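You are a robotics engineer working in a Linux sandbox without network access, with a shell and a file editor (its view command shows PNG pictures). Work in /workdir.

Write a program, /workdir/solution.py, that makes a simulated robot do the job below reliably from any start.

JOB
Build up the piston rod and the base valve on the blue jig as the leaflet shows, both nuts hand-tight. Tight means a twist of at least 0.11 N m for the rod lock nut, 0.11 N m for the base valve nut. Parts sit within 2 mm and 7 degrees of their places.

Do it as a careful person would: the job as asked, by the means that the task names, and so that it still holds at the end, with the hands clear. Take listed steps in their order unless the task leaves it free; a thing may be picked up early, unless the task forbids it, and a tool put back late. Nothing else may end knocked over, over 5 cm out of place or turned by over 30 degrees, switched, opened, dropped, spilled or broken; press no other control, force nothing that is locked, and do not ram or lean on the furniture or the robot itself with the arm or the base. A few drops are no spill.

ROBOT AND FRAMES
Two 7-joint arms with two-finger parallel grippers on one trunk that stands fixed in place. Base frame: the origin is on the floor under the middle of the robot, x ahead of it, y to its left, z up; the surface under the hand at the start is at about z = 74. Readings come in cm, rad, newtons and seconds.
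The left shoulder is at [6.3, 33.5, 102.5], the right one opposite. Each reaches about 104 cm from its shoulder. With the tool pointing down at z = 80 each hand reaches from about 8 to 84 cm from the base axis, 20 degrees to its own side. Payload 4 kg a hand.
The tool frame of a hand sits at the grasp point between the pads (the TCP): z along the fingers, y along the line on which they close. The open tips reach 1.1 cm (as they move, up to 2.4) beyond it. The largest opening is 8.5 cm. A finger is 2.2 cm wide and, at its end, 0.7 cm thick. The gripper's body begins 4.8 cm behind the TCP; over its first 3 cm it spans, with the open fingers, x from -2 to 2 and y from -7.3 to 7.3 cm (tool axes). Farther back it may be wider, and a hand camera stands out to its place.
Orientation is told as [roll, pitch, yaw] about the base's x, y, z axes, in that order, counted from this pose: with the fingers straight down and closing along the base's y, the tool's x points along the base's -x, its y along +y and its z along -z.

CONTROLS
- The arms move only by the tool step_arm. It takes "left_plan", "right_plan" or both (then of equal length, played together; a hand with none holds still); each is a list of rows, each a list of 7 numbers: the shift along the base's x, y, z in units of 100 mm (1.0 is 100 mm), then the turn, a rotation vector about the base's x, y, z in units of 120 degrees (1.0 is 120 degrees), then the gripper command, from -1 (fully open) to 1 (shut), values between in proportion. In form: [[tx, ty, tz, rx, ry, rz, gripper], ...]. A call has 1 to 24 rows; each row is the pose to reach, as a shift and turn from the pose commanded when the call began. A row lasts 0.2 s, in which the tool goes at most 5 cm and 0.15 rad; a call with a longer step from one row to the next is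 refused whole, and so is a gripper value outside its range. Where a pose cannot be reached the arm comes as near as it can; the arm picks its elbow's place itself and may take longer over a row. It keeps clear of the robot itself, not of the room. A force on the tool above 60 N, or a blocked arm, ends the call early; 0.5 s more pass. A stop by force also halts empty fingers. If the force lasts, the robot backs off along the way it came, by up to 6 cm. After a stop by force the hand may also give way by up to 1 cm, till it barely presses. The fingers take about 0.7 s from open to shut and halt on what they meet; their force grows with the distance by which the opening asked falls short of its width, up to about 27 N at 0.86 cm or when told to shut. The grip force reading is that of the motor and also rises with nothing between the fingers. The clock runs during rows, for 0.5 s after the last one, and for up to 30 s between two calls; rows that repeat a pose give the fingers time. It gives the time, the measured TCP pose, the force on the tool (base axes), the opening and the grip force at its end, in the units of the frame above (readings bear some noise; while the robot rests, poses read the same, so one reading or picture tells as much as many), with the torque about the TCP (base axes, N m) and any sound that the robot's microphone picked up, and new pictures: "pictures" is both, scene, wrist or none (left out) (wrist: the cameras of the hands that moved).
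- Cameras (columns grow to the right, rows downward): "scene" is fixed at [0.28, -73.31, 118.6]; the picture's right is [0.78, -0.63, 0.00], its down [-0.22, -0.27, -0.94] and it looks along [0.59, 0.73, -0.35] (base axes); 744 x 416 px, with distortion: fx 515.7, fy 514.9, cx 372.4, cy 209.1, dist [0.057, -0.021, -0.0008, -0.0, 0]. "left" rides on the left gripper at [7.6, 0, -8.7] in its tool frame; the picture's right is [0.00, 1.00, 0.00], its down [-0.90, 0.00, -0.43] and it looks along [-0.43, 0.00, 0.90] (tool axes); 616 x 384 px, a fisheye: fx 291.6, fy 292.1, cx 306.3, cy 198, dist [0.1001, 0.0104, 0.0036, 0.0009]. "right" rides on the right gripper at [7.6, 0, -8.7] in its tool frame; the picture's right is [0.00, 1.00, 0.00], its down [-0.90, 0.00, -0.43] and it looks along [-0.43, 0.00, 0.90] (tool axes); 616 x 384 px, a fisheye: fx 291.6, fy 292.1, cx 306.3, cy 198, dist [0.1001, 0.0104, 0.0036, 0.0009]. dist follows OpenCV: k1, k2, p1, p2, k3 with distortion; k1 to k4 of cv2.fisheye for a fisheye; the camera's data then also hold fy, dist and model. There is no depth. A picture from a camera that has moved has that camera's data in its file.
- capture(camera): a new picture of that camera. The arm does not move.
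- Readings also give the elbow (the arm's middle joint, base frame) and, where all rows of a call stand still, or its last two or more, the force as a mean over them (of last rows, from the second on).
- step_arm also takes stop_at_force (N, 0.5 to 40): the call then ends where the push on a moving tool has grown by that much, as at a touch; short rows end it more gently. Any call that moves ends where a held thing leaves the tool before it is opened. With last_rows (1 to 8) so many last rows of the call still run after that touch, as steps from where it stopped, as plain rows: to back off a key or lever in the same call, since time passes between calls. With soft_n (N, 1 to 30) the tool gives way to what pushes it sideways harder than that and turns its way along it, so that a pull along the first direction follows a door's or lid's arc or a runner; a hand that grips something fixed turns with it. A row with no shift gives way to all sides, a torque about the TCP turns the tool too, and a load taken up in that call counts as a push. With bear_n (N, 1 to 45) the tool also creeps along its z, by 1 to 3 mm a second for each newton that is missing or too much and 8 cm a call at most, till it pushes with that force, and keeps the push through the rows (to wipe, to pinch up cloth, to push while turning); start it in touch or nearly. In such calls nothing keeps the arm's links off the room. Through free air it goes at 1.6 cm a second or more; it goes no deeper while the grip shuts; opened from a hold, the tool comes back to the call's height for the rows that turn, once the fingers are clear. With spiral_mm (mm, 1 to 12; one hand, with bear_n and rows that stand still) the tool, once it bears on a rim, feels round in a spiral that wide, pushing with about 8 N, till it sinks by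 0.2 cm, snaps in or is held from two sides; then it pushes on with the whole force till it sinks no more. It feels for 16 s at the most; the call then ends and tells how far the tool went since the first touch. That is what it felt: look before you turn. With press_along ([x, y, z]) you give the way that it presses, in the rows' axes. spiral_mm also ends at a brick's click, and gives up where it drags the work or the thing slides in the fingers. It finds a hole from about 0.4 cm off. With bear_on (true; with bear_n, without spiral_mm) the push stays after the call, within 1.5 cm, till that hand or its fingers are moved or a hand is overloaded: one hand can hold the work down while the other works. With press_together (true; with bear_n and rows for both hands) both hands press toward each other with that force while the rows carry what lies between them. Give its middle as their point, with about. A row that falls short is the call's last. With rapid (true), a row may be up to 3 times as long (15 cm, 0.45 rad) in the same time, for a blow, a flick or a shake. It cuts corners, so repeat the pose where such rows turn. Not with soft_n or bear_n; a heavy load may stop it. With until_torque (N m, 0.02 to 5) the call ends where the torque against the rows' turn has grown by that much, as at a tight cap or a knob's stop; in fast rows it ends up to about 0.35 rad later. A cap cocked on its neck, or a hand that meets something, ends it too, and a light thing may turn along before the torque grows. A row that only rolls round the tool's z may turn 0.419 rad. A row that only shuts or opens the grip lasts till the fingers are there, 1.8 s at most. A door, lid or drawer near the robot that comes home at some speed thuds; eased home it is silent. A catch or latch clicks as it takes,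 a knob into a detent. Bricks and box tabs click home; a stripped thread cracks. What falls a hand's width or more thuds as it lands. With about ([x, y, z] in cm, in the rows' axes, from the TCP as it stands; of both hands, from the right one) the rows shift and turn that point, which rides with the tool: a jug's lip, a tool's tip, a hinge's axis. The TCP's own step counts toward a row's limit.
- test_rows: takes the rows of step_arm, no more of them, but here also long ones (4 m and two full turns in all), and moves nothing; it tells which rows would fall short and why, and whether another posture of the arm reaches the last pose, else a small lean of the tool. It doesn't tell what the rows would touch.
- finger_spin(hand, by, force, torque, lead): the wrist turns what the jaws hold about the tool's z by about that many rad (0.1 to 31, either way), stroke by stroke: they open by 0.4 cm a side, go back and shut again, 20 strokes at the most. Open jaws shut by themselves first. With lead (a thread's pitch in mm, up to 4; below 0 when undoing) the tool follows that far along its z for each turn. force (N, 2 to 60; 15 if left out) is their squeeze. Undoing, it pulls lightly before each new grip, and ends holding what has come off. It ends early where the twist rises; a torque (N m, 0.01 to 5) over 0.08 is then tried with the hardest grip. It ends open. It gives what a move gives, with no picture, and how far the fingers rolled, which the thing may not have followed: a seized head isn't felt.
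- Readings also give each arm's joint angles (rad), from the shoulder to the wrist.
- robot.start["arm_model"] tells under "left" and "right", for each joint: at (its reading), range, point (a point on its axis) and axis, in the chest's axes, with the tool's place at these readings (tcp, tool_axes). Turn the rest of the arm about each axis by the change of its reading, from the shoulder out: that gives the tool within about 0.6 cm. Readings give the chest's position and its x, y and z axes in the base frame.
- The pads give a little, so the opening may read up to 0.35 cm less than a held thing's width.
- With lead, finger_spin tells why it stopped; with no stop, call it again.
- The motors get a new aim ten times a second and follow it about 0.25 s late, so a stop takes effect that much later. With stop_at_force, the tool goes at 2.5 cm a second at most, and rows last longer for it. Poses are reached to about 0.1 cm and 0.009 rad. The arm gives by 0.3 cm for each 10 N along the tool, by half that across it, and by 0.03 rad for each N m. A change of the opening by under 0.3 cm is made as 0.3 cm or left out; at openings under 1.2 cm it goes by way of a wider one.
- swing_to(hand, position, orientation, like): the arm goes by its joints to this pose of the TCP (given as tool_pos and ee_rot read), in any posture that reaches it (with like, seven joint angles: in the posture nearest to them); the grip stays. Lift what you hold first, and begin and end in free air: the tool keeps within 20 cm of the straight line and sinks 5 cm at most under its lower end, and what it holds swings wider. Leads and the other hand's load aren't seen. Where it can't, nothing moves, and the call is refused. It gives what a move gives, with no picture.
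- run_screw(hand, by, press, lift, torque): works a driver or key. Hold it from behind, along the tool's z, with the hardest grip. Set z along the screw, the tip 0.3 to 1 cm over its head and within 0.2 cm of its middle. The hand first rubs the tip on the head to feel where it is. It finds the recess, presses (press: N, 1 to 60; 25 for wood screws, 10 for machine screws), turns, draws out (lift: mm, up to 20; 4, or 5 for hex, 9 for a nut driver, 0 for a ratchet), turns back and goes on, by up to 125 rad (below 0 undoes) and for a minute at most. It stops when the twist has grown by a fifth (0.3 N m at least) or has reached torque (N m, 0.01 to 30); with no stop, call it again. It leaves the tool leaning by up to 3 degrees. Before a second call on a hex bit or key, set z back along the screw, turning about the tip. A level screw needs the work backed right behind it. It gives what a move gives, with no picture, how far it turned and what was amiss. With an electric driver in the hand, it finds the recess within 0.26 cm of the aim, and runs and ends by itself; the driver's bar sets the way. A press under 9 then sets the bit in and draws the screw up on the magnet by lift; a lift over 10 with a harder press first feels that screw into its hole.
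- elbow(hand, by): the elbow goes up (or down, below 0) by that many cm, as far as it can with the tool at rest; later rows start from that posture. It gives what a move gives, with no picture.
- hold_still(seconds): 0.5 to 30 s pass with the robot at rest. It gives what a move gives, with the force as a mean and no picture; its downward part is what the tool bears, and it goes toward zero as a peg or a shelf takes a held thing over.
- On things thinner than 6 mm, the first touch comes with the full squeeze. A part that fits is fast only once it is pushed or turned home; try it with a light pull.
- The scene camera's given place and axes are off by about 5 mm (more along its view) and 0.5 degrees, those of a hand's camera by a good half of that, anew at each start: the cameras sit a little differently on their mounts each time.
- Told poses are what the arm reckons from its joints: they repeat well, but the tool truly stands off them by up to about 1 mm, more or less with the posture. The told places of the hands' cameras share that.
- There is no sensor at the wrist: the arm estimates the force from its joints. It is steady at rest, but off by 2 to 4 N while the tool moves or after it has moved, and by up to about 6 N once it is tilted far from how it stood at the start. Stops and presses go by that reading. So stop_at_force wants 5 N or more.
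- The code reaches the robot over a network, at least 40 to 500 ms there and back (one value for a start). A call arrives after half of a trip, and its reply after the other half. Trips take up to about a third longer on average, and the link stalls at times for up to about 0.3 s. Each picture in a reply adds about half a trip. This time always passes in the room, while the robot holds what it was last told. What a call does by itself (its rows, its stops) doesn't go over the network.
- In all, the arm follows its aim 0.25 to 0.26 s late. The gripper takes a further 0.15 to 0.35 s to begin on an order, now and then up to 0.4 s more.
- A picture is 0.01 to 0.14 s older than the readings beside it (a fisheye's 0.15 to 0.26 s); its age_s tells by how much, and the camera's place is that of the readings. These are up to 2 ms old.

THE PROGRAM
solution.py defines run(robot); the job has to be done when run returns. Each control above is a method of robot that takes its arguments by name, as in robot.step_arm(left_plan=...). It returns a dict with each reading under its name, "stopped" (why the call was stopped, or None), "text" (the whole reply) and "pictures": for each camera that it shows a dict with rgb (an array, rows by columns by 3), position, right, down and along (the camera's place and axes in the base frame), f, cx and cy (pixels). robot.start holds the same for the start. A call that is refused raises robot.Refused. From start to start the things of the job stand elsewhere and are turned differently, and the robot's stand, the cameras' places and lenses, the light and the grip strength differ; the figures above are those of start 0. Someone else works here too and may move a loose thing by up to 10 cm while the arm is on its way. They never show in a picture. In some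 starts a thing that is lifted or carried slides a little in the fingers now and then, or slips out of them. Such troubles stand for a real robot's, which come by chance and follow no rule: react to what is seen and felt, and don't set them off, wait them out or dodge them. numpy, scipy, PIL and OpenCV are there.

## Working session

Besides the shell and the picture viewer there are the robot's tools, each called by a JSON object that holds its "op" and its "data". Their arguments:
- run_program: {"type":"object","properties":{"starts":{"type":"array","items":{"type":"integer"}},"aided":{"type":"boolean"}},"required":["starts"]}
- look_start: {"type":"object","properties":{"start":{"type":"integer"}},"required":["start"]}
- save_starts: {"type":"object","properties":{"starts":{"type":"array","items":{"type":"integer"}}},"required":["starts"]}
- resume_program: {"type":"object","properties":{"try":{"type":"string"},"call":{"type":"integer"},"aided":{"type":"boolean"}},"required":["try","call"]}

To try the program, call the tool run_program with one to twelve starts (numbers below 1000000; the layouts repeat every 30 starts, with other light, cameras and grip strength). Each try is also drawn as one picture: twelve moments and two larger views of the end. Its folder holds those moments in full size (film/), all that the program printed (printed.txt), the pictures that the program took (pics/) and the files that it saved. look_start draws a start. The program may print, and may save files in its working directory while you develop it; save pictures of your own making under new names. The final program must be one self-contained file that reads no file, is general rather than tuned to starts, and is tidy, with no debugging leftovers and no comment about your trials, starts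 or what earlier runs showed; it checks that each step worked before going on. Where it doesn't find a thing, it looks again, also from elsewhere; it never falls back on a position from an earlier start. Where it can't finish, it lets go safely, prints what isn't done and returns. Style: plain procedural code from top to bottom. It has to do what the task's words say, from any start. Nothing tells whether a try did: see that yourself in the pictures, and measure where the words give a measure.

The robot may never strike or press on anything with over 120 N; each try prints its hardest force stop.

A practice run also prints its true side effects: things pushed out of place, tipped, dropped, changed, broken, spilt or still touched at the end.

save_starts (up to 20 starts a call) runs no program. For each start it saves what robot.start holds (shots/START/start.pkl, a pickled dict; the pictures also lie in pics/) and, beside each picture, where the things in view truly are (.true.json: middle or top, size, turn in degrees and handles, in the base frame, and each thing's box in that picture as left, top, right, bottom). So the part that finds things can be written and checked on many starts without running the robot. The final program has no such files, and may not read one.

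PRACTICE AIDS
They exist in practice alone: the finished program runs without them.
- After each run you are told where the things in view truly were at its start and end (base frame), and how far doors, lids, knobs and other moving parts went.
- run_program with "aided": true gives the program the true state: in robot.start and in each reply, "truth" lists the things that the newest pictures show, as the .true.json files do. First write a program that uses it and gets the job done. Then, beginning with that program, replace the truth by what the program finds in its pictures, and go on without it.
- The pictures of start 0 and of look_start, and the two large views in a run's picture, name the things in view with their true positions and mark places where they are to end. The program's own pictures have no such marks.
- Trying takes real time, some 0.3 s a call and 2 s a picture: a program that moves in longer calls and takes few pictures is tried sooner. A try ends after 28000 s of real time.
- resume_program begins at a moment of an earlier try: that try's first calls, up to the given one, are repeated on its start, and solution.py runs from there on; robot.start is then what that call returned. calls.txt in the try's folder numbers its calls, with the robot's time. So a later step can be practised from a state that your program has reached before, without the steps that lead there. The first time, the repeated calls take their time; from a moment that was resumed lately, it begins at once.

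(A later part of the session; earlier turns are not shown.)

```bash
cd /workdir/dev; cat p3_plan.py
```

```text
# ---------------------------------------------------------------- choosing poses

def finger_reach(width):
    return np.sqrt(5.749 ** 2 - (width / 2 - 0.57) ** 2) - 3.3


def grip_point(width, tilt):
    """Where a part's axis passes between the pads, level with their lowest corners, in the tool's frame."""
    ahead = 1.1 * max(1 - tilt / 38, 0) * heading(tilt)
    return np.array([ahead[0] - 1.1, 0.0, finger_reach(width) + ahead[1]])


def pose_for(xy, z, azimuth, tilt, width):
    """The pose that puts the grip point at this place."""
    return pose_with(grip_point(width, tilt), np.array([*xy, z]), azimuth, tilt)


def hand_spheres(width):
    """Spheres (x, y, z, radius in the tool's frame) that cover the fingers, gripper, camera and wrist."""
    tip, half = finger_reach(width), width / 2
    chains = [((0, 0, -9.5, 4.2), (0, 0, -31, 5.2), 8), ((-3.6, 0, -8.8, 2.2), (-3.6, 0, -10.2, 2.2), 2),
              ((4, 0, -12, 1.3), (8.3, 0, -10, 2.1), 4), ((6.8, -3.2, -15.3, 2.2), (6.8, 3.2, -15.3, 2.2), 4)]
    for side in (-1, 1):
        knuckle, joint = (0, side * (half + 1.1), tip - 4, 1.4), (0, side * 5.6, -6.3, 1.8)
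        chains += [((x, side * (half + 0.35), tip - 0.3, 0.45), knuckle, 7) for x in (-0.8, 0, 0.8)]
        chains += [(knuckle, joint, 6), (joint, (0, 0, -7, 2.5), 4)]
    return np.vstack([np.linspace(*chain) for chain in chains])


def block(xy, top, radius=0.0, half=(0.0, 0.0), angle=0.0):
    """A thing that stands on the bench, as an upright box with rounded corners."""
    return [*xy, *half, *heading(angle), radius, top]


def gaps(spheres, blocks):
    """The gap between each sphere (x, y, z, radius) and each block."""
    spheres, blocks = np.array(spheres)[:, None], np.array(blocks)
    dx, dy = spheres[..., 0] - blocks[:, 0], spheres[..., 1] - blocks[:, 1]
    along = np.abs(dx * blocks[:, 4] + dy * blocks[:, 5]) - blocks[:, 2]
    across = np.abs(dy * blocks[:, 4] - dx * blocks[:, 5]) - blocks[:, 3]
    aside = np.maximum(np.hypot(np.maximum(along, 0), np.maximum(across, 0)) - blocks[:, 6], 0)
    return np.hypot(aside, np.maximum(spheres[..., 2] - blocks[:, 7], 0)) - spheres[..., 3]


def clearance(hand, poses, width, blocks, load=0.0):
    """The least gap between the blocks and the hand, the forearm or a load of this radius, at any of these poses."""
    local, spheres = np.vstack([hand_spheres(width), [-0.5, 0, finger_reach(width) - 0.5, load]]), []
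    for pose in poses:
        axes = tool_axes(*pose[3:])
        spheres.append(np.c_[pose[:3] + local[:, :3] @ axes.T, local[:, 3]])
        spheres.append(np.linspace([*(pose[:3] - 31 * axes[:, 2]), 5.5], [*arm_posture(hand, pose)[2], 5.5], 7))
    return gaps(np.vstack(spheres), blocks).min()


def strain(hand, pose):
    """How awkward a pose is for the arm; infinite where it is out of reach."""
    joints, span, _ = arm_posture(hand, pose)
    if not 28 < span < 72.6 or abs(joints[5]) > 1.92 or abs(joints[6]) > 2.8 or abs(joints[0]) > 2:
        return np.inf
    return 0.3 * joints[6] ** 2 + 0.3 * joints[5] ** 2 + 0.02 * (max(span - 62, 0) ** 2 + max(38 - span, 0) ** 2)


def blocks_for(hand, but=None):
    """All that this hand has to keep clear of, without the post or the thing that it is going to and what that lies on."""
    (foot, low, high), goal = now.leaflet, getattr(but, "xy", np.zeros(2))
    blocks = [block((foot + k + 10, (low + high) / 2), TABLE + 2.2 * k + 2.5, 0, (10.5, (high - low) / 2 + 0.7))
              for k in range(12)]
    blocks += [block(plate[0], top, 0, np.divide(size, 2), plate[1]) for plate, size, top in
               ((now.jig, JIG_SIZE, JIG_TOP), (now.board, BOARD_SIZE, BOARD_TOP)) if ground(goal) != top]
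    blocks += [block(peg, PEG_TOP, 0.55) for peg in pegs() if np.linalg.norm(peg - goal) > 0.7]
    blocks += [block(screw[:2], SCREW_TOP + 0.2, 0.5) for screw in screws_of(now.jig)]
    blocks += [block(post_place("rod"), CLAMP_TOP, 0, (2.4, 2.4), now.jig[1]), block(rest_pose(hand)[:2] * [1, -1], 150, 9)]
    stacked = [("rod", POSTS["rod"][1], 0.6), ("nest", POSTS["nest"][1], 1.6)]
    stacked += [(post, TABLE + seat + PARTS[name].height, PARTS[name].size / 2) for name, post, seat in now.done]
    blocks += [block(post_place(post), top, radius) for post, top, radius in stacked
               if but not in list(POSTS) or POSTS[post][0] != POSTS[but][0]]
    for thing in now.things:
        size, height = PARTS[thing.name][:2]
        if thing.lean != 0:
            size, height = size + height, max(size, height)
        if thing is not but:
            blocks.append(block(thing.xy, thing.foot + height, size / 2))
    return blocks


def way_cost(hand, way, widths, blocks):
    """What speaks against a way whose stretches are gone with these openings; infinite where it is barred."""
    cost = max(strain(hand, pose) for pose in way[1:])
    if not np.isfinite(cost + strain(hand, way[0])):
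        return np.inf
    gap = min(clearance(hand, np.linspace(start, end, 4), width, blocks) for start, end, width in zip(way, way[1:], widths))
    return cost + 2 * max(2.2 - gap, 0) ** 2 if gap > 0.1 else np.inf


def above(xy, pose):
    """The pose that has the camera straight over this place, as high and turned as in the given pose."""
    return camera_over(*xy, pose[2] + (tool_axes(*pose[3:]) @ CAMERA_PLACE)[2], *pose[3:])


def lift_for(thing):
    """How far above a thing's foot the pads' corners can take it."""
    return max(PARTS[thing.name].lift, float(ground(thing.xy)) - thing.foot)


def way_to_bench(hand, thing, azimuth, tilt, plumb_view=False):
    """Entry, viewing pose, hover and grip for a thing that stands upright."""
    grip, hover = (pose_for(thing.xy, z, azimuth, tilt, PARTS[thing.name].width) for z in (thing.foot + lift_for(thing), HOVER))
    viewing = above(thing.xy, hover) if plumb_view or thing.name == "cone spring" else hover
    return [entry_over(hand, viewing), viewing, hover, grip]


def way_between(hand, start, goal, width, load):
    """A free way for a load that keeps low over the bench, with one corner at which it changes height; or None."""
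    (low, high), blocks = sorted((start, goal), key=lambda pose: pose[2]), blocks_for(hand)
    corners = [low[:2]] + [high[:2] + away * heading(angle) for away in (6, 11, 17, 24) for angle in range(0, 360, 30)]
    corners.sort(key=lambda xy: 0.4 * np.linalg.norm(xy - low[:2]) + np.linalg.norm(xy - high[:2]))
    needed = np.clip(clearance(hand, [start, goal], width, blocks, load) - 0.1, 0.1, 1.2)
    for xy in corners:
        way = [np.r_[xy, start[2], high[3:]], np.r_[xy, goal[2], high[3:]], goal]
        poses = line_through([start, *way], 2, 5)
        if all(np.isfinite(strain(hand, pose)) for pose in poses) and clearance(hand, poses, width, blocks, load) > needed:
            return way
    return None


def release_height(step):
    """How low the pads' corners go before the part is let go."""
    part, top, seat = PARTS[step[0]], POSTS[step[1]][1], TABLE + step[2]
    return seat + part.lift if step[1] == "nest" else max(seat + max(part.lift, 0) + 0.25, top - 12)


def way_to_post(hand, step, xy, azimuth, tilt):
    """Entry, a pose short of the post, a pose over it, and the pose where the part is let go."""
    part = PARTS[step[0]]
    over = pose_for(xy, POSTS[step[1]][1] + max(part.lift, 0) + 0.8, azimuth, tilt, part.width)
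    short = shifted(over, *-6 * heading(azimuth), 0.5)
    return [entry_over(hand, short), short, over, pose_for(xy, release_height(step), azimuth, tilt, part.width)]


def post_cost(hand, step, azimuth, tilt, blocks):
    way = way_to_post(hand, step, post_place(step[1]), azimuth, tilt)
    if step[0].endswith("nut"):
        stroke = [np.r_[way[-1][:3], azimuth + turn, 0] for turn in range(-120, 61, 15)]
        spin = arm_posture(hand, way[-1])[0][6] + SIDE[hand] * np.radians([-60, 120])
        if np.abs(spin).max() > 2.75 or clearance(hand, stroke, 3, blocks) < 0.5:
            return np.inf
    return way_cost(hand, way, [PARTS[step[0]].width + 1.2] * 3, blocks)


def tilts_for(step):
    """Nuts are turned with the hand as upright as the reach allows; a long way down the rod needs a leaning hand."""
    name, post, seat = step
    if name == "cone spring":
        return 0, 4, 7
    if not name.endswith("nut"):
        return (38, 33, 44, 50) if post == "rod" and TABLE + seat < SHOULDER else (38, 30, 46, 22)
    for tilt, hand, azimuth in product((0, 1.5, 3), SIDE, range(-60, 61, 10)):
        if np.isfinite(post_cost(hand, step, azimuth, tilt, blocks_for(hand, post))):
            return [tilt]
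    return [4.5]


def spares_for(thing):
    """By how much the jaws may be wider than the thing as they go down; the cone spring is wedged between them."""
    return (0,) if thing.name == "cone spring" and thing.lean == 0 else (0.9, 0.5)


def is_barred(thing, hand, azimuth, tilt):
    """Whether a grip like this one has failed before."""
    return any(hand == other and abs(wrap(azimuth - pose[3])) < 25 and abs(tilt - pose[4]) < 10 for other, pose in thing.barred)


def choose(things, tilts, step=None):
    """The best thing, hand, tilt and azimuths with which to take one of the things and to do the step, or None."""
    best, plan, azimuths = np.inf, None, np.arange(0, 360, 10)
    for tilt, hand in product(tilts, SIDE):
        blocks = blocks_for(hand, step and step[1])
        puts = np.array([post_cost(hand, step, wrap(now.jig[1] + 90 + a), tilt, blocks) if step else 0 for a in azimuths])
        for thing, azimuth, spare in product(things, azimuths, spares_for(things[0])):
            hexagon = step is not None and thing.corner is not None
            if hexagon and tilt < 5 and azimuth % 60:
                continue
            fitting = np.where((azimuths - azimuth) % 60 == 0, puts, np.inf) if hexagon and tilt > 5 else puts
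            cost = fitting.min() + 0.15 * abs(tilt - tilts[0]) + 0.3 * (hand != now.hand) + 4 * (spare < 0.9)
            azimuth, width = wrap(azimuth + (thing.corner or 0)), PARTS[thing.name].width
            if cost < best and not is_barred(thing, hand, azimuth, tilt):
                way = way_to_bench(hand, thing, azimuth, tilt, step is not None)
                cost += way_cost(hand, way, (width + 3, width + spare, width + spare), blocks_for(hand, thing))
                if cost < best:
                    best, plan = cost, SimpleNamespace(
                        thing=thing, hand=hand, way=way, take=azimuth, put=wrap(now.jig[1] + 90 + azimuths[fitting.argmin()]),
                        tilt=tilt, width=width, spare=spare, point=grip_point(width, tilt), lift=lift_for(thing),
                        rest=max(lift_for(thing), 0.06), lie=(0, 0))
    return plan


def choose_views(xy):
    """The hand and the poses from which this place is best seen from above and from all sides."""
    best, choice = np.inf, (None, [])
    for z, hand, azimuth in product((92, 100, 112), SIDE, range(-120, 121, 30)):
        blocks, shifts = blocks_for(hand), (z - TABLE) * np.array([heading(azimuth), heading(azimuth + 90)])
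        poses = [camera_over(*xy + np.dot(shift, shifts), z, azimuth, tilt) for *shift, tilt in
                 ((0, 0, 15), (-0.75, 0, 52), (0, 0.7, 12), (0, -0.7, 12), (0.5, 0, -12))]
        costs = np.array([way_cost(hand, [entry_over(hand, poses[0]), poses[0], pose], (WIDE, WIDE), blocks) for pose in poses])
        cost = np.minimum(costs, 8).sum() + 0.8 * z
        if cost < best and np.isfinite(costs[0]):
            best, choice = cost, (hand, [pose for pose, cost in zip(poses, costs) if np.isfinite(cost)])
    return choice


def turns_for(thing):
    """Ways to turn a fallen thing, the cheapest first: cost, azimuth, width, how far up from the widest section it is
    taken, the tilts for taking it and for laying it down, its lean as it is let go, and how it then comes to lie."""
    part, (base, _, top) = PARTS[thing.name], sections(thing.name)
    period, slack = 360 if thing.name in ONE_WAY else 180, 0.9 * np.degrees(np.arctan2(part.size, part.height)) - 8
    width, level = (top, 2.25) if thing.name == "valve bolt" else (part.size, 0)
    grips = [(thing.toward, thing.lean), (thing.toward + 180, -thing.lean)]
    if thing.lean % 180 == 0:
        grips = [(azimuth, lean) for azimuth in range(0, 360, 30) for lean in {thing.lean, -thing.lean}]
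    turns, delay = set(), 6 * thing.moves
    for (azimuth, lean), first, most in product(grips, range(-52, 69, 8), (40, 52, 60, 68)):
        goals = [(0, 0, slack), (0, np.copysign(period, lean), slack), (24 + delay, lean, 1)]
        if abs(lean) > 125:
            goals.append((12 + delay, np.copysign(95, lean), 10))
        for cost, goal, allowed in goals:
            last = np.clip(first + lean - goal, 8 - most, 8 + most)
            left = lean - last + first
            if abs(left - goal) < allowed:
                cost += 4 * (abs(left - goal) / allowed) ** 2
                turns.add((cost, azimuth, width, level, first, last, left, (0, goal % period)))
        if abs(abs(lean) - 90) < 30:
            turns.add((26 + delay, azimuth + 90, part.height, (part.height - base) / 2, first, first, abs(lean), (-90, lean)))
    return sorted(turns)


def headroom(point, width, tilt):
    """How high over the ground a point between the pads has to be for the pads' corners and the hand to stay above it."""
    body, (cos, sin) = hand_spheres(width)[:18], heading(tilt)
    corner = (finger_reach(width) - point[2]) * cos + point[0] * sin + 1.1 * abs(sin)
    return max(corner, (body[:, 3] + 0.5 + (body[:, 2] - point[2]) * cos - (body[:, 0] - point[0]) * sin).max())


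def choose_turn(thing, best=np.inf):
    """The best way to take a thing however it lies, and to lay it down upright or else nearer to that; or None."""
    (size, height), plan, blocks = PARTS[thing.name][:2], None, {hand: blocks_for(hand, thing) for hand in SIDE}
    middle = resting(rims(thing.name, thing.toward, thing.lean), thing.xy)
    axis = circle(0, 1, thing.toward, thing.lean)[0]
    for (effort, azimuth, width, level, first, last, lean, lie), hand in product(turns_for(thing), SIDE):
        place = middle + level * axis
        if effort >= best or is_barred(thing, hand, azimuth, first):
            continue
        if np.isinf(strain(hand, pose_for(place[:2], place[2], azimuth, first, width))):
            continue
        depth = level * heading(lean)[0] - rims(thing.name, 0, lean)[..., 2].min()
        for back, aside, spare in product((1, 0.5, 0.2), (0, -0.45, 0.45, -0.85, 0.85), (1.1, 0.6)):
            point = np.array([aside, 0, finger_reach(width) - back])
            rest = max(headroom(point, width, last), depth) + 0.1
            cost = effort + (2 + 4 * height / size) * (rest - depth) + abs(aside) + 0.2 / back + 3 * (spare < 1)
            if cost < best and headroom(point, width, first) < place[2] - ground(place) - 0.1:
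                grip = pose_with(point, place, wrap(azimuth), first)
                way = [entry_over(hand, grip), shifted(grip, dz=5), grip]
                cost += way_cost(hand, way, [width + spare] * 2, blocks[hand])
                if cost < best:
                    best, plan = cost, SimpleNamespace(thing=thing, hand=hand, way=way, tilt=last, width=width,
                                                       spare=spare, point=point, lift=None, rest=rest, lie=lie)
    return plan


def choose_place(plan):
    """Where to lay the held part so that the work can go on from there: the thing as it will lie and the way to it, or None."""
    hand, here, step = plan.hand, pose_of(plan.hand), now.todo[0]
    blocks, places = blocks_for(hand), level_grid((54, 0), (20, 52), 4, TABLE).reshape(-1, 3)
    room = gaps(np.c_[places, 0 * places[:, 0]], blocks).min(axis=1)
    reach = np.linalg.norm(places[:, :2] - [6, 33 * SIDE[hand]], axis=1)
    costs = 0.12 * np.linalg.norm(places[:, :2] - here[:2], axis=1) - 2 * np.minimum(room, 9) + np.maximum(np.abs(reach - 52) - 10, 0)
    fallback = None
    for place in places[np.argsort(costs)[:40]]:
        downs = [pose_with(plan.point, place + [0, 0, plan.rest], wrap(here[3] + turn), plan.tilt) for turn in range(-160, 181, 20)]
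        ways = [[entry_over(hand, down), shifted(down, dz=5), down] for down in downs]
        efforts = np.array([way_cost(hand, way, [plan.width + 1.2] * 2, blocks) + abs(wrap(way[2][3] - here[3])) / 30 for way in ways])
        for index in np.argsort(efforts)[:min(np.isfinite(efforts).sum(), 6 if plan.lie[1] else 1)]:
            thing = new_thing(plan.thing.name, place[:2], TABLE, 0)
            thing.toward, thing.lean = leaning(downs[index][3] + plan.lie[0], plan.lie[1])
            if choose([thing], tilts_for(step), step) if thing.lean == 0 else choose_turn(thing, 12 + 12 * (thing.lean > 135)):
                return thing, ways[index]
            fallback = fallback or (thing, ways[index])
    return fallback
```

```bash
cd /workdir/dev; cat p4_job.py
```

```text
# ---------------------------------------------------------------- taking stock

def survey(shift=0):
    """Pictures of the whole bench from above, from the same places as at first unless a shift is given."""
    shift, views, now.surveyed_for = now.vantage + shift, [], now.todo[0]
    for hand, side in SIDE.items():
        poses = [camera_over(x + shift, side * (y + shift), 117, 0, tilt) for x, y, tilt in
                 ((34, 38, 15), (55, 38, 18), (76, 38, 32), (76, 12, 32), (55, 12, 18), (34, 12, 15))]
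        travel(hand, poses[0])
        for pose in poses:
            move(hand, pose, width=WIDE)
            views.append(look(hand))
    return views


def bench_map(views):
    grid = level_grid((62, 0), (42, 70), CELL, TABLE + 0.6)
    return (*fused(views, grid, post_columns() if now.jig else ()), grid)


def calibrate(hand):
    """Finds the mount of this hand's camera, and the jig's exact place, from several views of the jig."""
    ahead = np.degrees(np.arctan2(now.jig[0][1] - 33 * SIDE[hand], now.jig[0][0] - 6))
    views = []
    for extra in (0, 4):
        poses = [camera_over(*now.jig[0] - (back + extra) * heading(ahead + turn), z, ahead + turn, tilt + 2 * extra)
                 for back, z, turn, tilt in ((2, 119, 0, 25), (6, 111, -70, 28), (2, 111, 0, 12), (6, 111, 70, 28), (6, 111, 0, 45))]
        travel(hand, entry_over(hand, poses[0]))
        for pose in poses:
            if np.isfinite(strain(hand, pose)):
                move(hand, pose, width=WIDE)
                views.append(look(hand))
        fit = fit_mount(views)
        if fit is not None:
            now.mount[hand], now.jig = fit
            now.jig_for[hand] = now.jig
            return True
    return False


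def new_thing(name, xy, foot, lean):
    """A loose part; its lean is 0 when it stands upright, and None while that is not known."""
    return SimpleNamespace(name=name, xy=xy, foot=foot, lean=lean, toward=0.0, corner=None, barred=[],
                           inspected=False, moves=0)


def forget(thing):
    now.things = [other for other in now.things if other is not thing]


def rule_out(thing):
    now.not_there.append((thing.name, thing.xy))
    forget(thing)


def named(name):
    return [thing for thing in now.things if thing.name == name]


def known_as(name, xy, foot):
    """The thing of this name that was at this place before, or None."""
    return next((thing for thing in named(name) if np.linalg.norm(thing.xy - xy) < 0.9
                 and (thing.foot == PEG_SEAT) == (foot == PEG_SEAT)), None)


def unlikeness(name, xy, foot, looks):
    """What speaks against a spot being this part; one that has fallen may look quite other than upright."""
    cost = np.nansum(((looks - PARTS[name].spot) / [0.13, 0.07, 0.07, 0.17, 0.1]) ** 2)
    if foot == PEG_SEAT:
        cost += 99 * (PARTS[name].lift > 0)
    else:
        cost = min(cost + 6 * (PARTS[name].lift < 0) + 12 * np.isnan(looks[0]), 20 + np.log1p(cost))
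    cost += 12 * sum(name == other and np.linalg.norm(xy - place) < 1.5 for other, place in now.not_there)
    return cost - 8 * (known_as(name, xy, foot) is not None)


def take_stock(views):
    """Finds the leaflet and the disc board, and tells apart the parts that are still to be fitted."""
    views = [mounted(view, now.mount[view["hand"]]) for view in views]
    tone, seen, grid = bench_map(views)
    bench, first = bare_bench(tone, seen), now.first_map is None
    now.leaflet = now.leaflet or find_leaflet(bench, grid)
    now.board = find_plate(bare_board(tone, seen), grid, BOARD_SIZE) or now.board
    if now.board is None or now.leaflet is None:
        return False
    now.first_map = tone if first else now.first_map
    spots = [(xy, TABLE, looks) for xy, looks in small_things(tone, seen, bench, grid)]
    spots += [(xy, float(ground(xy)), np.r_[np.nan, tones, np.nan]) for xy, tones in new_patches(tone, seen, bench, grid)
              if all(np.linalg.norm(xy - other) > looks[0] + 0.5 for other, _, looks in spots)]
    spots += [(peg, PEG_SEAT, np.r_[np.nan, peg_tones(views, peg), np.nan]) for peg in pegs()]
    names = [step[0] for step in now.todo]
    costs = np.array([[unlikeness(name, *spot) for name in names] for spot in spots])
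    found = [(names[j], *spots[i][:2]) for i, j in zip(*optimize.linear_sum_assignment(np.minimum(costs, 30))) if costs[i, j] < 30]
    now.things = [known_as(name, xy, foot) or new_thing(name, xy, foot, 0 if first or foot == PEG_SEAT else None)
                  for name, xy, foot in found]
    return True


def get_bearings():
    for now.vantage in (0, -4, 3):
        views, now.jig = survey(), None
        tone, _, grid = bench_map(views)
        now.jig = find_jig(tone, grid)
        if now.jig is not None and calibrate("right") and calibrate("left") and take_stock(views):
            return True
    return False


def sight(hand, step, azimuth, tilt):
    """Where the top of the step's post is for this hand, as seen from straight above in its working posture."""
    along, top, radii = POSTS[step[1]]
    key = hand, step[1], round(azimuth / 10), tilt
    if key not in now.sighted:
        xy = on_plate(now.jig_for[hand], along, 0)
        pose = pose_for(xy, top + 2.3, azimuth, tilt, 2)
        arrived = travel(hand, entry_over(hand, above(xy, pose)))
        for _ in range(4):
            if not (arrived and move(hand, above(xy, pose), width=5, hold=2)):
                return xy
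            xy, before = round_centre(look(hand), [*xy, top], *radii, 0.12)[:2], xy
            if np.linalg.norm(xy - before) < 0.035:
                break
        now.sighted[key] = xy
    return now.sighted[key]


def inspect(thing):
    """Looks at a thing from close by and from several sides to tell how it lies; forgets it if it is not there."""
    (hand, poses), name, views = choose_views(thing.xy), thing.name, []
    if poses and len(thing.barred) < 4 and travel(hand, entry_over(hand, poses[0])):
        views = [look(hand) for pose in poses if move(hand, poses[0], pose, width=WIDE, hold=1)]
        move(hand, poses[0], entry_over(hand, poses[0]))
    columns = [(other.xy, PARTS[other.name].size / 2 + 0.1, other.foot + PARTS[other.name].height)
               for other in now.things if other.lean == 0 and np.linalg.norm(other.xy - thing.xy) > 1]
    lie = fit_outline(views, name, thing.xy, columns + post_columns()) if views else None
    if lie is None:
        rule_out(thing)
        return
    xy, toward, lean = lie
    if lean > (135 if name in MARKS else 180 if name in ONE_WAY else 90):
        toward, lean = toward + 180, 180 - lean
    if lean < 15 or lean > 165:
        lean = 0 if lean < 15 and (name not in MARKS or shows_mark(views, name, xy)) else 180
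    if np.linalg.norm(xy - thing.xy) > 0.5:
        thing.barred = []
    thing.xy, thing.foot, thing.toward, thing.lean, thing.corner, thing.inspected = xy, float(ground(xy)), toward, lean, None, True


# ---------------------------------------------------------------- taking a part

def place_in_hand(plan, view):
    """Where the held part's axis and foot belong."""
    place = view["tcp"] + view["tool"] @ plan.point
    return place[:2], place[2] - plan.lift


def holds(plan):
    """Whether the part is between the fingers; the cone spring's light grip tells nothing, so its purple is looked for."""
    if plan.thing.name == "cone spring" and plan.thing.lean == 0:
        view = look(plan.hand)
        xy, foot = place_in_hand(plan, view)
        return (rings(view, [*xy, foot + 0.6], (0.6, 0.7, 0.8, 0.9, 1.0))[..., :2] > 0.4).all(axis=-1).mean() > 0.4
    return max(plan.width - 0.75, 0.12) < opening(plan.hand) < plan.width + 0.45


def strangers_near(view, thing):
    grid = level_grid(thing.xy, (12, 12), CELL, TABLE + 0.6)
    tone, seen = sample(view, grid, post_columns())
    places = [xy for xy, _ in small_things(tone, seen, bare_bench(tone, seen), grid) if np.linalg.norm(xy - thing.xy) < 7]
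    return any(min(np.linalg.norm(xy - known.xy) for known in now.things) > 1.5 for xy in places)


def wedge(hand, grip):
    """Slides the pads down the cone spring's flanks till they bear lightly, as a squeeze would shoot it out."""
    free = opening(hand)
    for height in np.arange(0.35, -0.18, -0.05):
        lower(hand, shifted(grip, dz=height), 0.2, 12)
        if now.reply[hand + "_finger_force"] >= 1.2 or opening(hand) > free + 0.07:
            return


def grasp(plan, hover, grip):
    """Goes down over the thing, takes it between the fingers and lifts it; tells whether it came along."""
    hand, thing, width = plan.hand, plan.thing, plan.width
    cone, thin = thing.name == "cone spring" and thing.lean == 0, plan.lift == 0
    if move(hand, hover, width=width + plan.spare, hold=4) and lower(hand, shifted(grip, dz=0.6), 0.4, 9):
        if cone:
            wedge(hand, grip)
        else:
            if thin:
                lower(hand, shifted(grip, dz=-0.4), 0.05, 5)
            elif not lower(hand, grip, 0.15, 9):
                move(hand, shifted(pose_of(hand), dz=0.1))
            jaws(hand, max(width - 1, 0))
            if not holds(plan):
                jaws(hand, width + plan.spare)
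        move(hand, shifted(grip, dz=2), step=0.3)
    move(hand, hover, step=1.5)
    if holds(plan):
        forget(thing)
        return True
    thing.lean = None
    thing.barred.append((hand, grip))
    return False


def take(plan):
    """Makes sure of the planned thing from close by and lifts it; where it is not as planned, notes that instead."""
    thing, hand, (entry, viewing) = plan.thing, plan.hand, plan.way[:2]
    if not (travel(hand, entry) and move(hand, viewing, width=plan.width + 3, hold=1)):
        thing.barred.append((hand, viewing))
        return False
    view, crowded = look(hand), False
    xy = part_centre(view, thing.name, thing.xy, thing.foot, 0.84)
    shift, thing.xy = np.linalg.norm(xy - thing.xy), xy
    if face_share(view, thing.name, xy, thing.foot) < (0.35 if thing.inspected else 0.7):
        thing.lean = None
    elif now.surveyed_for is not now.todo[0] and strangers_near(view, thing):
        crowded = True
    elif thing.name.endswith(("nut", "bolt")) and thing.corner is None:
        thing.corner = corner_heading(view, [*xy, thing.foot + 0.7], 0.92)
    elif shift < 0.6 and grasp(plan, *way_to_bench(hand, thing, plan.take, plan.tilt)[2:]):
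        return True
    move(hand, viewing, entry)
    if crowded:
        take_stock(survey())
    return False


def carry(plan, goal):
    """Takes the held part to a pose, low over the bench where such a way is free; tells whether the hand got there."""
    hand = plan.hand
    way = way_between(hand, pose_of(hand), goal, plan.width, PARTS[plan.thing.name].size / 2)
    if way is not None and move(hand, *way, step=3, hold=1):
        return True
    return holds(plan) and travel(hand, entry_over(hand, goal)) and move(hand, goal, step=3, hold=1)


def set_down(plan):
    """Lays the held part on a free place of the bench, or back where it was if there is none."""
    hand, back = plan.hand, (plan.thing, [plan.way[0], *plan.way[-2:]])
    thing, (entry, hover, down) = choose_place(plan) or back
    carry(plan, hover)
    if not holds(plan):
        take_stock(survey())
        return
    if lower(hand, shifted(down, dz=1), 0.4, 9):
        lower(hand, down, 0.1, 6)
    jaws(hand, plan.width + 1.2)
    move(hand, hover, entry, step=2)
    thing.lean, thing.moves = None if plan.lift is None else 0, plan.thing.moves + 1
    now.things.append(thing)


def turn_over(thing):
    """Tries to lay a thing, however it lies, upright on a free place."""
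    plan = choose_turn(thing)
    if plan is None:
        rule_out(thing)
    elif not travel(plan.hand, plan.way[0]):
        thing.barred.append((plan.hand, plan.way[0]))
    elif grasp(plan, *plan.way[1:]):
        set_down(plan)


def stand_up(name):
    """Sees to it that a part of this name is known to stand upright; tells whether that came about."""
    shifts = [0, -4, 0, 3, 0, 0]
    for _ in range(24):
        things = named(name)
        if any(thing.lean == 0 for thing in things):
            return True
        if not things and not shifts:
            break
        if not things:
            take_stock(survey(shifts.pop(0)))
        elif things[0].lean is None:
            inspect(things[0])
        else:
            turn_over(things[0])
    return False


# ---------------------------------------------------------------- fitting a part

def offset_in_hand(plan):
    """How far the held part's middle lies from its place between the pads; an upright hand's camera tells that only sideways."""
    view, across = look(plan.hand), heading(plan.put + 90)
    xy, foot = place_in_hand(plan, view)
    offset = part_centre(view, plan.thing.name, xy, foot, 0 if plan.thing.name == "valve bolt" else 0.6) - xy
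    return offset if plan.tilt > 15 else across * (offset @ across)


def held_at(plan, foot, shift=0.0, twist=0.0):
    """The pose that has the held part on its post's axis, with its foot at this height."""
    return pose_for(plan.post + shift, foot + plan.lift, plan.put + twist, plan.tilt, plan.width)


def ease_past(plan, ledge, lowest, hexagon):
    """Lowers the held part slowly past a ledge; where it catches, lifts it and tries a little to the side."""
    end = max(ledge - 0.7, lowest)
    for count, (radius, angle) in enumerate(NUDGES):
        shift, twist = radius * heading(plan.put + angle), hexagon * (0, 5, -5)[count % 3]
        move(plan.hand, at_height(pose_of(plan.hand), held_at(plan, ledge + 0.35)[2]), held_at(plan, ledge + 0.35, shift, twist))
        lower(plan.hand, held_at(plan, end, shift, twist), 0.08, 7)
        if pose_of(plan.hand)[2] < held_at(plan, end)[2] + 0.2:
            plan.post, plan.put = plan.post + shift, plan.put + twist
            return True
    return False


def thread_on(plan, step):
    """Slides the held part down its post, with care at the tip and at the rod's shoulder; tells whether it got to its seat."""
    lowest = release_height(step) - plan.lift
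    for ledge in [POSTS[step[1]][1]] + [SHOULDER] * (step[1] == "rod" and lowest < SHOULDER):
        lower(plan.hand, held_at(plan, ledge + 0.35), 0.45, 10)
        if not ease_past(plan, ledge, lowest, step[1] == "nest"):
            return False
    any(lower(plan.hand, held_at(plan, lowest), 0.4, force) for force in (10, 10, 16))
    return pose_of(plan.hand)[2] < held_at(plan, lowest)[2] + 0.4


def run_down(hand, start, way):
    """Turns the nut stroke by stroke; it is tight when, at the end of its way, it forces the shut jaws apart (0.2 N m or more)."""
    sunk = 0.0
    for _ in range(32):
        jaws(hand, 0)
        if opening(hand) < NUT_FLATS - 0.3:
            return False
        free = opening(hand) < NUT_FLATS + 0.1
        move(hand, shifted(start, dz=-sunk - PITCH / 3))
        for _ in range(3):
            roll(hand, -40)
            if free and opening(hand) > NUT_FLATS + 0.1 and sunk > way - 0.35:
                return True
        sunk = min(sunk + PITCH / 3, way + 0.1)
        jaws(hand, NUT_FLATS + 1)
        roll(hand, wrap(start[3] - pose_of(hand)[3]))
    return False


def screw_on(plan, step):
    """Sets the held nut on the thread, or takes it up there if it has slipped, and runs it down; tells whether it came tight."""
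    hand, top = plan.hand, POSTS[step[1]][1]
    move(hand, held_at(plan, top + 0.4))
    touched = holds(plan) and not lower(hand, held_at(plan, top - 0.55), 0.05, 5)
    if not holds(plan):
        jaws(hand, NUT_FLATS + 1)
        lower(hand, held_at(plan, top), 0.1, 7)
    elif not touched or pose_of(hand)[2] > held_at(plan, top + 0.3)[2]:
        return False
    return run_down(hand, at_height(held_at(plan, top), pose_of(hand)[2]), top - TABLE - step[2])


def is_gone(name):
    """Whether a new search of the bench shows fewer parts of this name than were still to be fitted."""
    take_stock(survey())
    for thing in named(name):
        if thing.lean is None:
            inspect(thing)
    return len(named(name)) < sum(step[0] == name for step in now.todo)


def put_on(plan, step):
    """Carries the held part to its post and fits it; tells whether it is in its place."""
    hand, name, axis = plan.hand, plan.thing.name, plan.post
    entry, short, over, _ = way_to_post(hand, step, axis, plan.put, plan.tilt)
    arrived = carry(plan, short)
    if not holds(plan):
        take_stock(survey())
        return False
    offset = offset_in_hand(plan)
    if not arrived or np.linalg.norm(offset) > 0.55:
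        set_down(plan)
        return False
    plan.post = axis - offset
    move(hand, at_height(held_at(plan, TABLE), over[2]), step=1.5, hold=1)
    done = screw_on(plan, step) if name.endswith("nut") else thread_on(plan, step)
    held = name.endswith("nut") and done or holds(plan)
    if held and not done:
        move(hand, over, step=0.5)
        move(hand, short)
        set_down(plan)
        return False
    jaws(hand, plan.width + 1.2)
    clear = shifted(over, dz=0.5) if plan.tilt < 15 else shifted(pose_of(hand), dz=0.3)
    move(hand, clear, shifted(clear, *-6 * heading(plan.put), 0.5), step=1.5)
    seen = face_share(look(hand), name, axis, TABLE + step[2], glare=1.4) > 0.25
    move(hand, short, entry)
    if held and seen:
        return True
    return is_gone(name) and (held or seen and not name.endswith("nut"))


def fit(step):
    """Does one step of the leaflet; a part that no hand can take as the step needs is first moved to where one can."""
    for _ in range(20):
        if not stand_up(step[0]):
            return False
        things = [thing for thing in named(step[0]) if thing.lean == 0]
        direct = choose(things, tilts_for(step), step)
        plan = direct or choose(things, (0, 7, 38, 30, 46, 22, 54, 14) if step[0] == "cone spring" else (38, 30, 46, 22, 54, 14, 7, 0))
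        if plan is None:
            turn_over(things[0])
            continue
        now.hand, plan.post = plan.hand, direct and sight(plan.hand, step, plan.put, plan.tilt)
        if take(plan):
            if not direct:
                set_down(plan)
            elif put_on(plan, step):
                return True
    return False


def run(robot):
    now.robot, now.hand, now.aim = robot, None, {}
    for hand in SIDE:
        note(hand, robot.start)
    now.grip, now.mount = {hand: -1.0 for hand in SIDE}, {hand: np.zeros(6) for hand in SIDE}
    now.todo, now.things, now.not_there, now.sighted, now.jig_for = list(STEPS), [], [], {}, {}
    now.done, now.jig, now.leaflet, now.board, now.first_map = [], None, None, None, None
    if get_bearings():
        while now.todo and fit(now.todo[0]):
            now.done.append(now.todo.pop(0))
    for hand in SIDE:
        park(hand)
    print("Not fitted: " + ", ".join(step[0] for step in now.todo) if now.todo else "All parts are fitted and both nuts are tight.")
```

```bash
cd /workdir/dev; cat tail.py x9.py build.sh; cat ed.py; cat lib.py; cat e44.py; cat ins.py; ls /workdir /workdir/dev
```

```text
# ======== dev only
import pickle as _pk, traceback as _tb
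np.set_printoptions(precision=2,suppress=True,linewidth=250,legacy='1.25')
_LOG=[]; _TR=[]; _ST=[]; _N=[0]; _TRUTH=[None]; _TARGET=[None]
def _s(x):
    if isinstance(x,dict): return 'view' if 'rgb' in x else 'dict'
    if isinstance(x,SimpleNamespace) and hasattr(x,'take'): return f'<{x.thing.name} {x.thing.xy} {x.hand} t{x.tilt} {x.take:.0f}/{x.put:.0f} post {getattr(x,"post",None)}>'
    if isinstance(x,SimpleNamespace) and hasattr(x,'way'): return f'<turn {x.thing.name} {x.hand} grip {x.way[-1]} -> t{x.tilt:.0f} w{x.width} pt {x.point} rest {x.rest:.2f}>'
    if isinstance(x,SimpleNamespace) and hasattr(x,'lean'): return f'<{x.name} {x.xy} foot {x.foot:.1f} lean {_s(x.lean)} to {x.toward:.0f}>'
    if isinstance(x,SimpleNamespace): return '<'+' '.join(f'{k}={_s(v)}' for k,v in vars(x).items())+'>'
    if isinstance(x,(list,tuple)): return '('+','.join(_s(v) for v in x[:8])+')'
    if isinstance(x,(float,np.floating)): return '%.2f'%x
    return str(x)
def _t(s): _TR.append('%4d %6.1f %s%s'%(_N[0],now.reply['clock'],' '*len(_ST),s))
def _true(name,xy):
    return ' '.join(f"{t['name']} {t['centre']} yaw {t['yaw']} tilt {t.get('tilt')}" for t in (_TRUTH[0] or []) if np.hypot(*np.subtract(t['centre'][:2],xy))<3.5)
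def _wrap(n,enter=False):
    f=globals()[n]
    def g(*a,**k):
        if enter: _t(f'>{n} {_s(a)}')
        _ST.append(n)
        if n=='inspect': _TARGET[0]=(a[0].name,a[0].xy.copy(),_N[0])
        try: r=f(*a,**k)
        finally: _ST.pop()
        _t(f'{n} {"" if enter else _s(a)} -> {_s(r) if n!="survey" else ""}')
        if n=='take_stock': _t('stock '+' '.join(f'{t.name}{t.xy}{"" if t.lean==0 else t.lean}' for t in now.things)+f' board {_s(now.board)} leaflet {_s(now.leaflet)}')
        if n=='fit_outline': _t('truth '+_true(a[1],a[2]))
        if n=='carry': h=a[0].hand; _t(f'elbow off {np.array(now.reply[h+"_elbow"])-arm_posture(h,pose_of(h))[2]} joints {now.reply[h+"_joint angles"]-arm_posture(h,pose_of(h))[0]}')
        return r
    globals()[n]=g
for _n in ('fit','take','set_down','wedge','thread_on','screw_on','grasp','survey','inspect','put_on'): _wrap(_n,True)
for _n in ('choose','fit_mount','take_stock','sight','part_centre','face_share','corner_heading','offset_in_hand','ease_past','holds','strangers_near','carry','way_between','choose_turn','choose_place','fit_outline'): _wrap(_n)
_look=look
def look(hand):
    v=_look(hand); _LOG.append(dict({k:x for k,x in v.items() if k not in('rgb','tone')},clock=now.reply['clock'],call=_N[0],truth=_TRUTH[0],tag=_ST[-1] if _ST else '',step=now.todo[0] if now.todo else None,sighted=dict(now.sighted),jig=getattr(now,'jig',None),board=getattr(now,'board',None),mount=dict(now.mount),target=_TARGET[0],sum=int(v['rgb'].astype(np.int64).sum()))); return v
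_lower=lower
def lower(hand,pose,step,force):
    ok=_lower(hand,pose,step,force)
    if not ok or _ST[-1:]==['wedge']: _t(f'lower{"" if ok else "!"} {hand} want {pose} at {pose_of(hand)} F {now.reply[hand+"_ft_force"]} w {opening(hand)} g {now.reply[hand+"_finger_force"]} {(now.reply["stopped"] or "")[:70]}')
    return ok
_move=move
def move(hand,*t,**k):
    ok=_move(hand,*t,**k)
    if not ok: _t(f'move! {hand} want {np.array(t[-1])} at {pose_of(hand)} F {now.reply[hand+"_ft_force"]} w {opening(hand)} {(now.reply["stopped"] or "")[:110]}')
    return ok
class _Robot:
    def __init__(s,r): s.r=r; s.Refused=r.Refused; s.start=r.start
    def __getattr__(s,n):
        def g(**k):
            _N[0]+=1
            try: r=getattr(s.r,n)(**k)
            except s.Refused as e: _t(f'REFUSED {n} {str(k)[:200]} {str(e)[:300]}'); raise
            _TRUTH[0]=r.pop('truth',None)
            x=[l for l in r['text'].split('\n') if l and not l.startswith(('left_','right_','chest','clock','left joints','right joints','stopped in'))]
            if n=='finger_spin': h=k['hand']; _t(f'spin {r[h+"_tool_pos"]} yaw {np.degrees(r[h+"_ee_rot"][2]):.0f} F {r[h+"_ft_force"]} w {r[h+"_gripper_width"]} {x}'[:300])
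            elif x and not k.get('pictures'): _t(f'text {n} {x}'[:300])
            elif n!='step_arm' and r['stopped']: _t(f'stopped {n} {r["stopped"]}')
            return r
        return g
_run=run
def run(robot):
    try: _run(_Robot(robot))
    except Exception: print(_tb.format_exc()[-900:])
    finally:
        _pk.dump(_LOG,open('views.pkl','wb')); open('trace.txt','w').write('\n'.join(_TR)+'\n')

_P=0.33; _DROPS={}
_rng=[None]
_carry0=carry
def _drop_note(plan,kind):
    _DROPS[len(now.done)]=_DROPS.get(len(now.done),0)+1; _t(f'DROP {plan.thing.name} {kind} {pose_of(plan.hand)}')
def carry(plan,goal):
    if _rng[0] is None: _rng[0]=np.random.default_rng(int(now.robot.start['pictures']['scene']['rgb'][::7,::7].sum()))
    rng=_rng[0]; h=plan.hand
    if _ST[-1]=='put_on' and len(now.done) not in _DROPS and rng.random()<_P*(1.5 if plan.thing.name in ONE_WAY else .8):
        way=way_between(h,pose_of(h),goal,plan.width,PARTS[plan.thing.name].size/2)
        if way is not None:
            path=line_through([pose_of(h),*way],3,7.5); k=int(rng.integers(len(path)))
            move(h,*path[:k+1],step=3.1)
            p=pose_of(h); q=p+[0,0,1,0,rng.uniform(-60,15)]
            if np.isfinite(way_cost(h,[p,q],[plan.width+2],blocks_for(h))): move(h,q)
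            if holds(plan):
                move(h,shifted(pose_of(h),*rng.uniform(-1.5,1.5,2)),step=1,width=plan.width+2); _drop_note(plan,'carry'); move(h,shifted(pose_of(h),dz=3)); jaws(h,0)
            return False
    return _carry0(plan,goal)
def _over(n):
    f=globals()[n]
    def g(plan,step):
        rng=_rng[0]; h=plan.hand
        if len(now.done) not in _DROPS and rng.random()<(.25 if n=='screw_on' else .05):
            p=pose_of(h); move(h,shifted(p,*rng.normal(0,.05 if n=='screw_on' else .5,2))); jaws(h,plan.width+2); _drop_note(plan,'over'); move(h,shifted(p,dz=4)); jaws(h,0); move(h,shifted(p,dz=4)); 
            if n=='thread_on': jaws(h,0); return False
            jaws(h,3); move(h,shifted(p,dz=1.5)); jaws(h,0)
        return f(plan,step)
    globals()[n]=g
_over('thread_on'); _over('screw_on')
#!/bin/bash
cd /workdir/dev; if [ "$1" = final ]; then cat p[0-9]_*.py > ../solution.py; else cat p[0-9]_*.py tail.py $1 > ../solution.py; fi; python -m py_compile ../solution.py && wc -l ../solution.py
def sub(f,*pairs):
    s=open(f).read()
    for a,b in zip(pairs[::2],pairs[1::2]):
        assert s.count(a)==1,(s.count(a),a[:80])
        s=s.replace(a,b)
    open(f,'w').write(s)
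def fn(f,name,text):
    import re
    s=open(f).read(); m=re.search(r'^def %s\(.*?(?=^def |^# -----|\Z)'%name,s,re.S|re.M); assert m,name
    tail='\n\n\n' if m.end()<len(s) else '\n'
    s=s[:m.start()]+(text.strip('\n')+tail if text else '')+s[m.end():]; open(f,'w').write(s)
import glob as _g
for _f in sorted(_g.glob('/workdir/dev/p[0-9]_*.py')): exec(compile(open(_f).read(),_f,'exec'))
from dio import views,grid as mgrid
import pickle,glob,sys,json
from PIL import Image
def crop(v,xy,z,half=3,n=200):
    g=level_grid(xy,(half,half),2*half/n,z)[::-1,::-1][:n,:n]; p=project(v,g).astype(np.float32)
    return cv2.remap(v['rgb'],p[...,0],p[...,1],cv2.INTER_CUBIC)
def label(im,s):
    im=np.ascontiguousarray(im); cv2.putText(im,s,(2,11),0,.38,(255,255,0),1); return im
import re,time
def restore(run):
    L=open(f'/workdir/runs/{run}/trace.txt').read().split('\n'); num=lambda s:[float(x) for x in re.findall(r'-?\d+\.?\d*(?:e-?\d+)?',s)]
    f=[num(l.split('->')[1]) for l in L if 'fit_mount' in l and 'None' not in l]; now.jig=(np.array(f[-1][6:8]),f[-1][8])
    s=[l for l in L if ' stock ' in l][0].split(' stock ')[1]; a,b=s.split(' board '); b,c=b.split(' leaflet ')
    now.board=(np.array(num(b)[:2]),num(b)[2]); now.leaflet=num(c); now.done=[]; now.todo=list(STEPS); now.hand=None
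    now.things=[new_thing(n.strip(),np.array(num(x)),PEG_SEAT if PARTS[n.strip()].lift<0 else TABLE,0) for n,x in re.findall(r'([a-z -]+)\[(.*?)\]',a)]
from ins import *
import lib,inspect as _i
from multiprocessing import Pool
src=open('p2_see.py').read(); src=src[src.index('def fit_outline'):]
src=src[:src.index('    if best.fun > -0.43')]+'''    inside = [sample(view, grid)[0][shape & mask[2] > 0] for view, shape, mask in zip(views, shapes(best.x), masks)]
    tone=np.median(np.vstack(inside), axis=0) if sum(map(len,inside)) else np.zeros(3)
    return (best.x[:2], *leaning(*best.x[2:] * 40)), -best.fun, tone-PARTS[name].spot[1:4]
'''
exec(src.replace('def fit_outline','def raw'),lib.__dict__)
D=load('035')
def f(i):
    st,k,vs=D[i]; vs=prep(vs); name,guess,_=vs[0]['target']
    cols=[c for c in vs[0]['cols'] if c[2]<78.19]+post_columns()
    fit,s,dt=lib.raw(vs,name,guess,cols); return i,fit,s,dt
if __name__=='__main__':
    with Pool(2) as p: R=p.map(f,range(len(D)))
    pickle.dump(R,open('/tmp/r44.pkl','wb')); ims=[]
    for i,fit,s,dt in R:
        st,k,vs=D[i]; c=np.linalg.norm(dt*[1,1,.5])
        if s<.5 or c>.28 or vs[0]['fit'] is None:
            prep(vs[:1]); im=tile(st,k,vs,fit,n=80,extra=.8); cv2.putText(im,f's{s:.2f} c{c:.2f} {dt}',(2,76),0,.38,(255,255,0),1); ims.append(im)
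    print(len(ims)); mgrid(ims,4,'/tmp/a.png')
from lib import *
import os
def load(run):
    f=f'/tmp/ins_{run}.pkl'
    if os.path.exists(f): return pickle.load(open(f,'rb'))
    out=[]
    for d in sorted(glob.glob(f'/workdir/runs/{run}_*')):
        G={}; L=open(d+'/trace.txt').read().split('\n')
        for v in views(d):
            if v['tag']=='inspect': v.pop('tone'); G.setdefault(v['target'][2],[]).append(v)
        for k,vs in G.items():
            l=next(x for x in L if 'fit_outline' in x and int(x.split()[0])>k)
            vs[0]['cols']=[(np.array(a.split(),float),float(b),float(c)) for a,b,c in re.findall(r'\(\[([-\d. ]+)\],([\d.]+),([\d.]+)\)',l.split('->')[0])]
            n=[float(x) for x in re.findall(r'-?\d+\.?\d*',l.split('->')[1])]; vs[0]['fit']=(np.array(n[:2]),n[2],n[3]) if n else None
            out.append((d[-3:],k,vs))
    pickle.dump(out,open(f,'wb')); return out
def prep(vs):
    now.jig,now.board=vs[0]['jig'],vs[0]['board']
    return [dict(v,tone=tones(v['rgb'])) for v in vs]
TN={'small disc':'small valve disc','large disc':'large valve disc'}
def true(vs):
    name,xy,_=vs[0]['target']
    t=[t for v in vs for t in (v['truth'] or []) if t['name']==TN.get(name,name) and np.hypot(*np.subtract(t['centre'][:2],xy))<4]
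    return min(t,key=lambda t:np.hypot(*np.subtract(t['centre'][:2],xy))) if t else None
def zoom(v,p,n=110,half=2.9,outline=None):
    c=project(v,p); s=n/(2*half/np.linalg.norm(p-v['place'])*v['f']*1.1)
    M=np.array([[s,0,n/2-s*c[0]],[0,s,n/2-s*c[1]]]); im=cv2.warpAffine(v['rgb'],M,(n,n),flags=cv2.INTER_CUBIC)
    if outline is not None:
        for k,r in enumerate(outline):
            for q in project(v,r)[::2]*s+M[:,2]:
                if 0<=q[0]<n-1 and 0<=q[1]<n-1: im[int(q[1]+.5),int(q[0]+.5)]=(255,0,255) if k<3 else (255,255,0)
    return im
def tile(st,k,vs,fit,n=110,extra=0):
    name,guess,_=vs[0]['target']; xy,to,lean=fit or (guess,0,0); o=rims(name,to,lean); p=resting(o,xy)
    im=np.zeros((n,n*4+4,3),np.uint8)
    for i,v in enumerate(vs[:4]): im[:,i*n:(i+1)*n]=zoom(v,p,n,max(PARTS[name][:2])*.55+.9+extra+2*(not fit),o+p if fit else None)
    t=true(vs); return label(im,f"{st}@{k} {name} "+(f"lean {lean:.0f}" if fit else 'none')+f" n{len(vs)}"+(f" T{t['tilt']} d{np.hypot(*np.subtract(t['centre'][:2],xy[:2])):.1f}" if t else ''))
if __name__=='__main__':
    D=load(sys.argv[1]); ims=[]
    for a in sys.argv[2:]:
        s,lo,hi=a.split(':')
        for st,k,vs in D:
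            if st==s and int(lo)<=k<=int(hi): prep(vs[:1]); ims.append(tile(st,k,vs,vs[0]['fit'],extra=.5))
    print(len(D),len(ims)); mgrid(ims,3,'/tmp/a.png')
/workdir:
__pycache__
dev
pics
runs
shots
solution.py
start0

/workdir/dev:
an.py
an2.py
ba.py
bak
bak2
base.py
build.sh
data_run.py
dio.py
e1.py
e10.py
e11.py
e12.py
e13.py
e14.py
e15.py
e16.py
e17.py
e18.py
e19.py
e2.py
e20.py
e21.py
e22.py
e23.py
e24.py
e25.py
e26.py
e27.py
e28.py
e3.py
e30.py
e31.py
e32.py
e33.py
e34.py
e35.py
e36.py
e37.py
e38.py
e39.py
e4.py
e40.py
e41.py
e42.py
e43.py
e44.py
e5.py
e6.py
e7.py
e8.py
e9.py
ed.py
fing.py
geo.py
ins.py
lay.pkl
lib.py
mont.py
mounts.pkl
old_p2.txt
old_p4.txt
p1_core.py
p2_see.py
p3_plan.py
p4_job.py
stock.pkl
surv.pkl
t1.py
t2.py
t3.py
tail.py
tr.sh
x1.py
x2.py
x3.py
x4.py
x5.py
x6.py
x7.py
x8.py
x9.py
x_head.py
```

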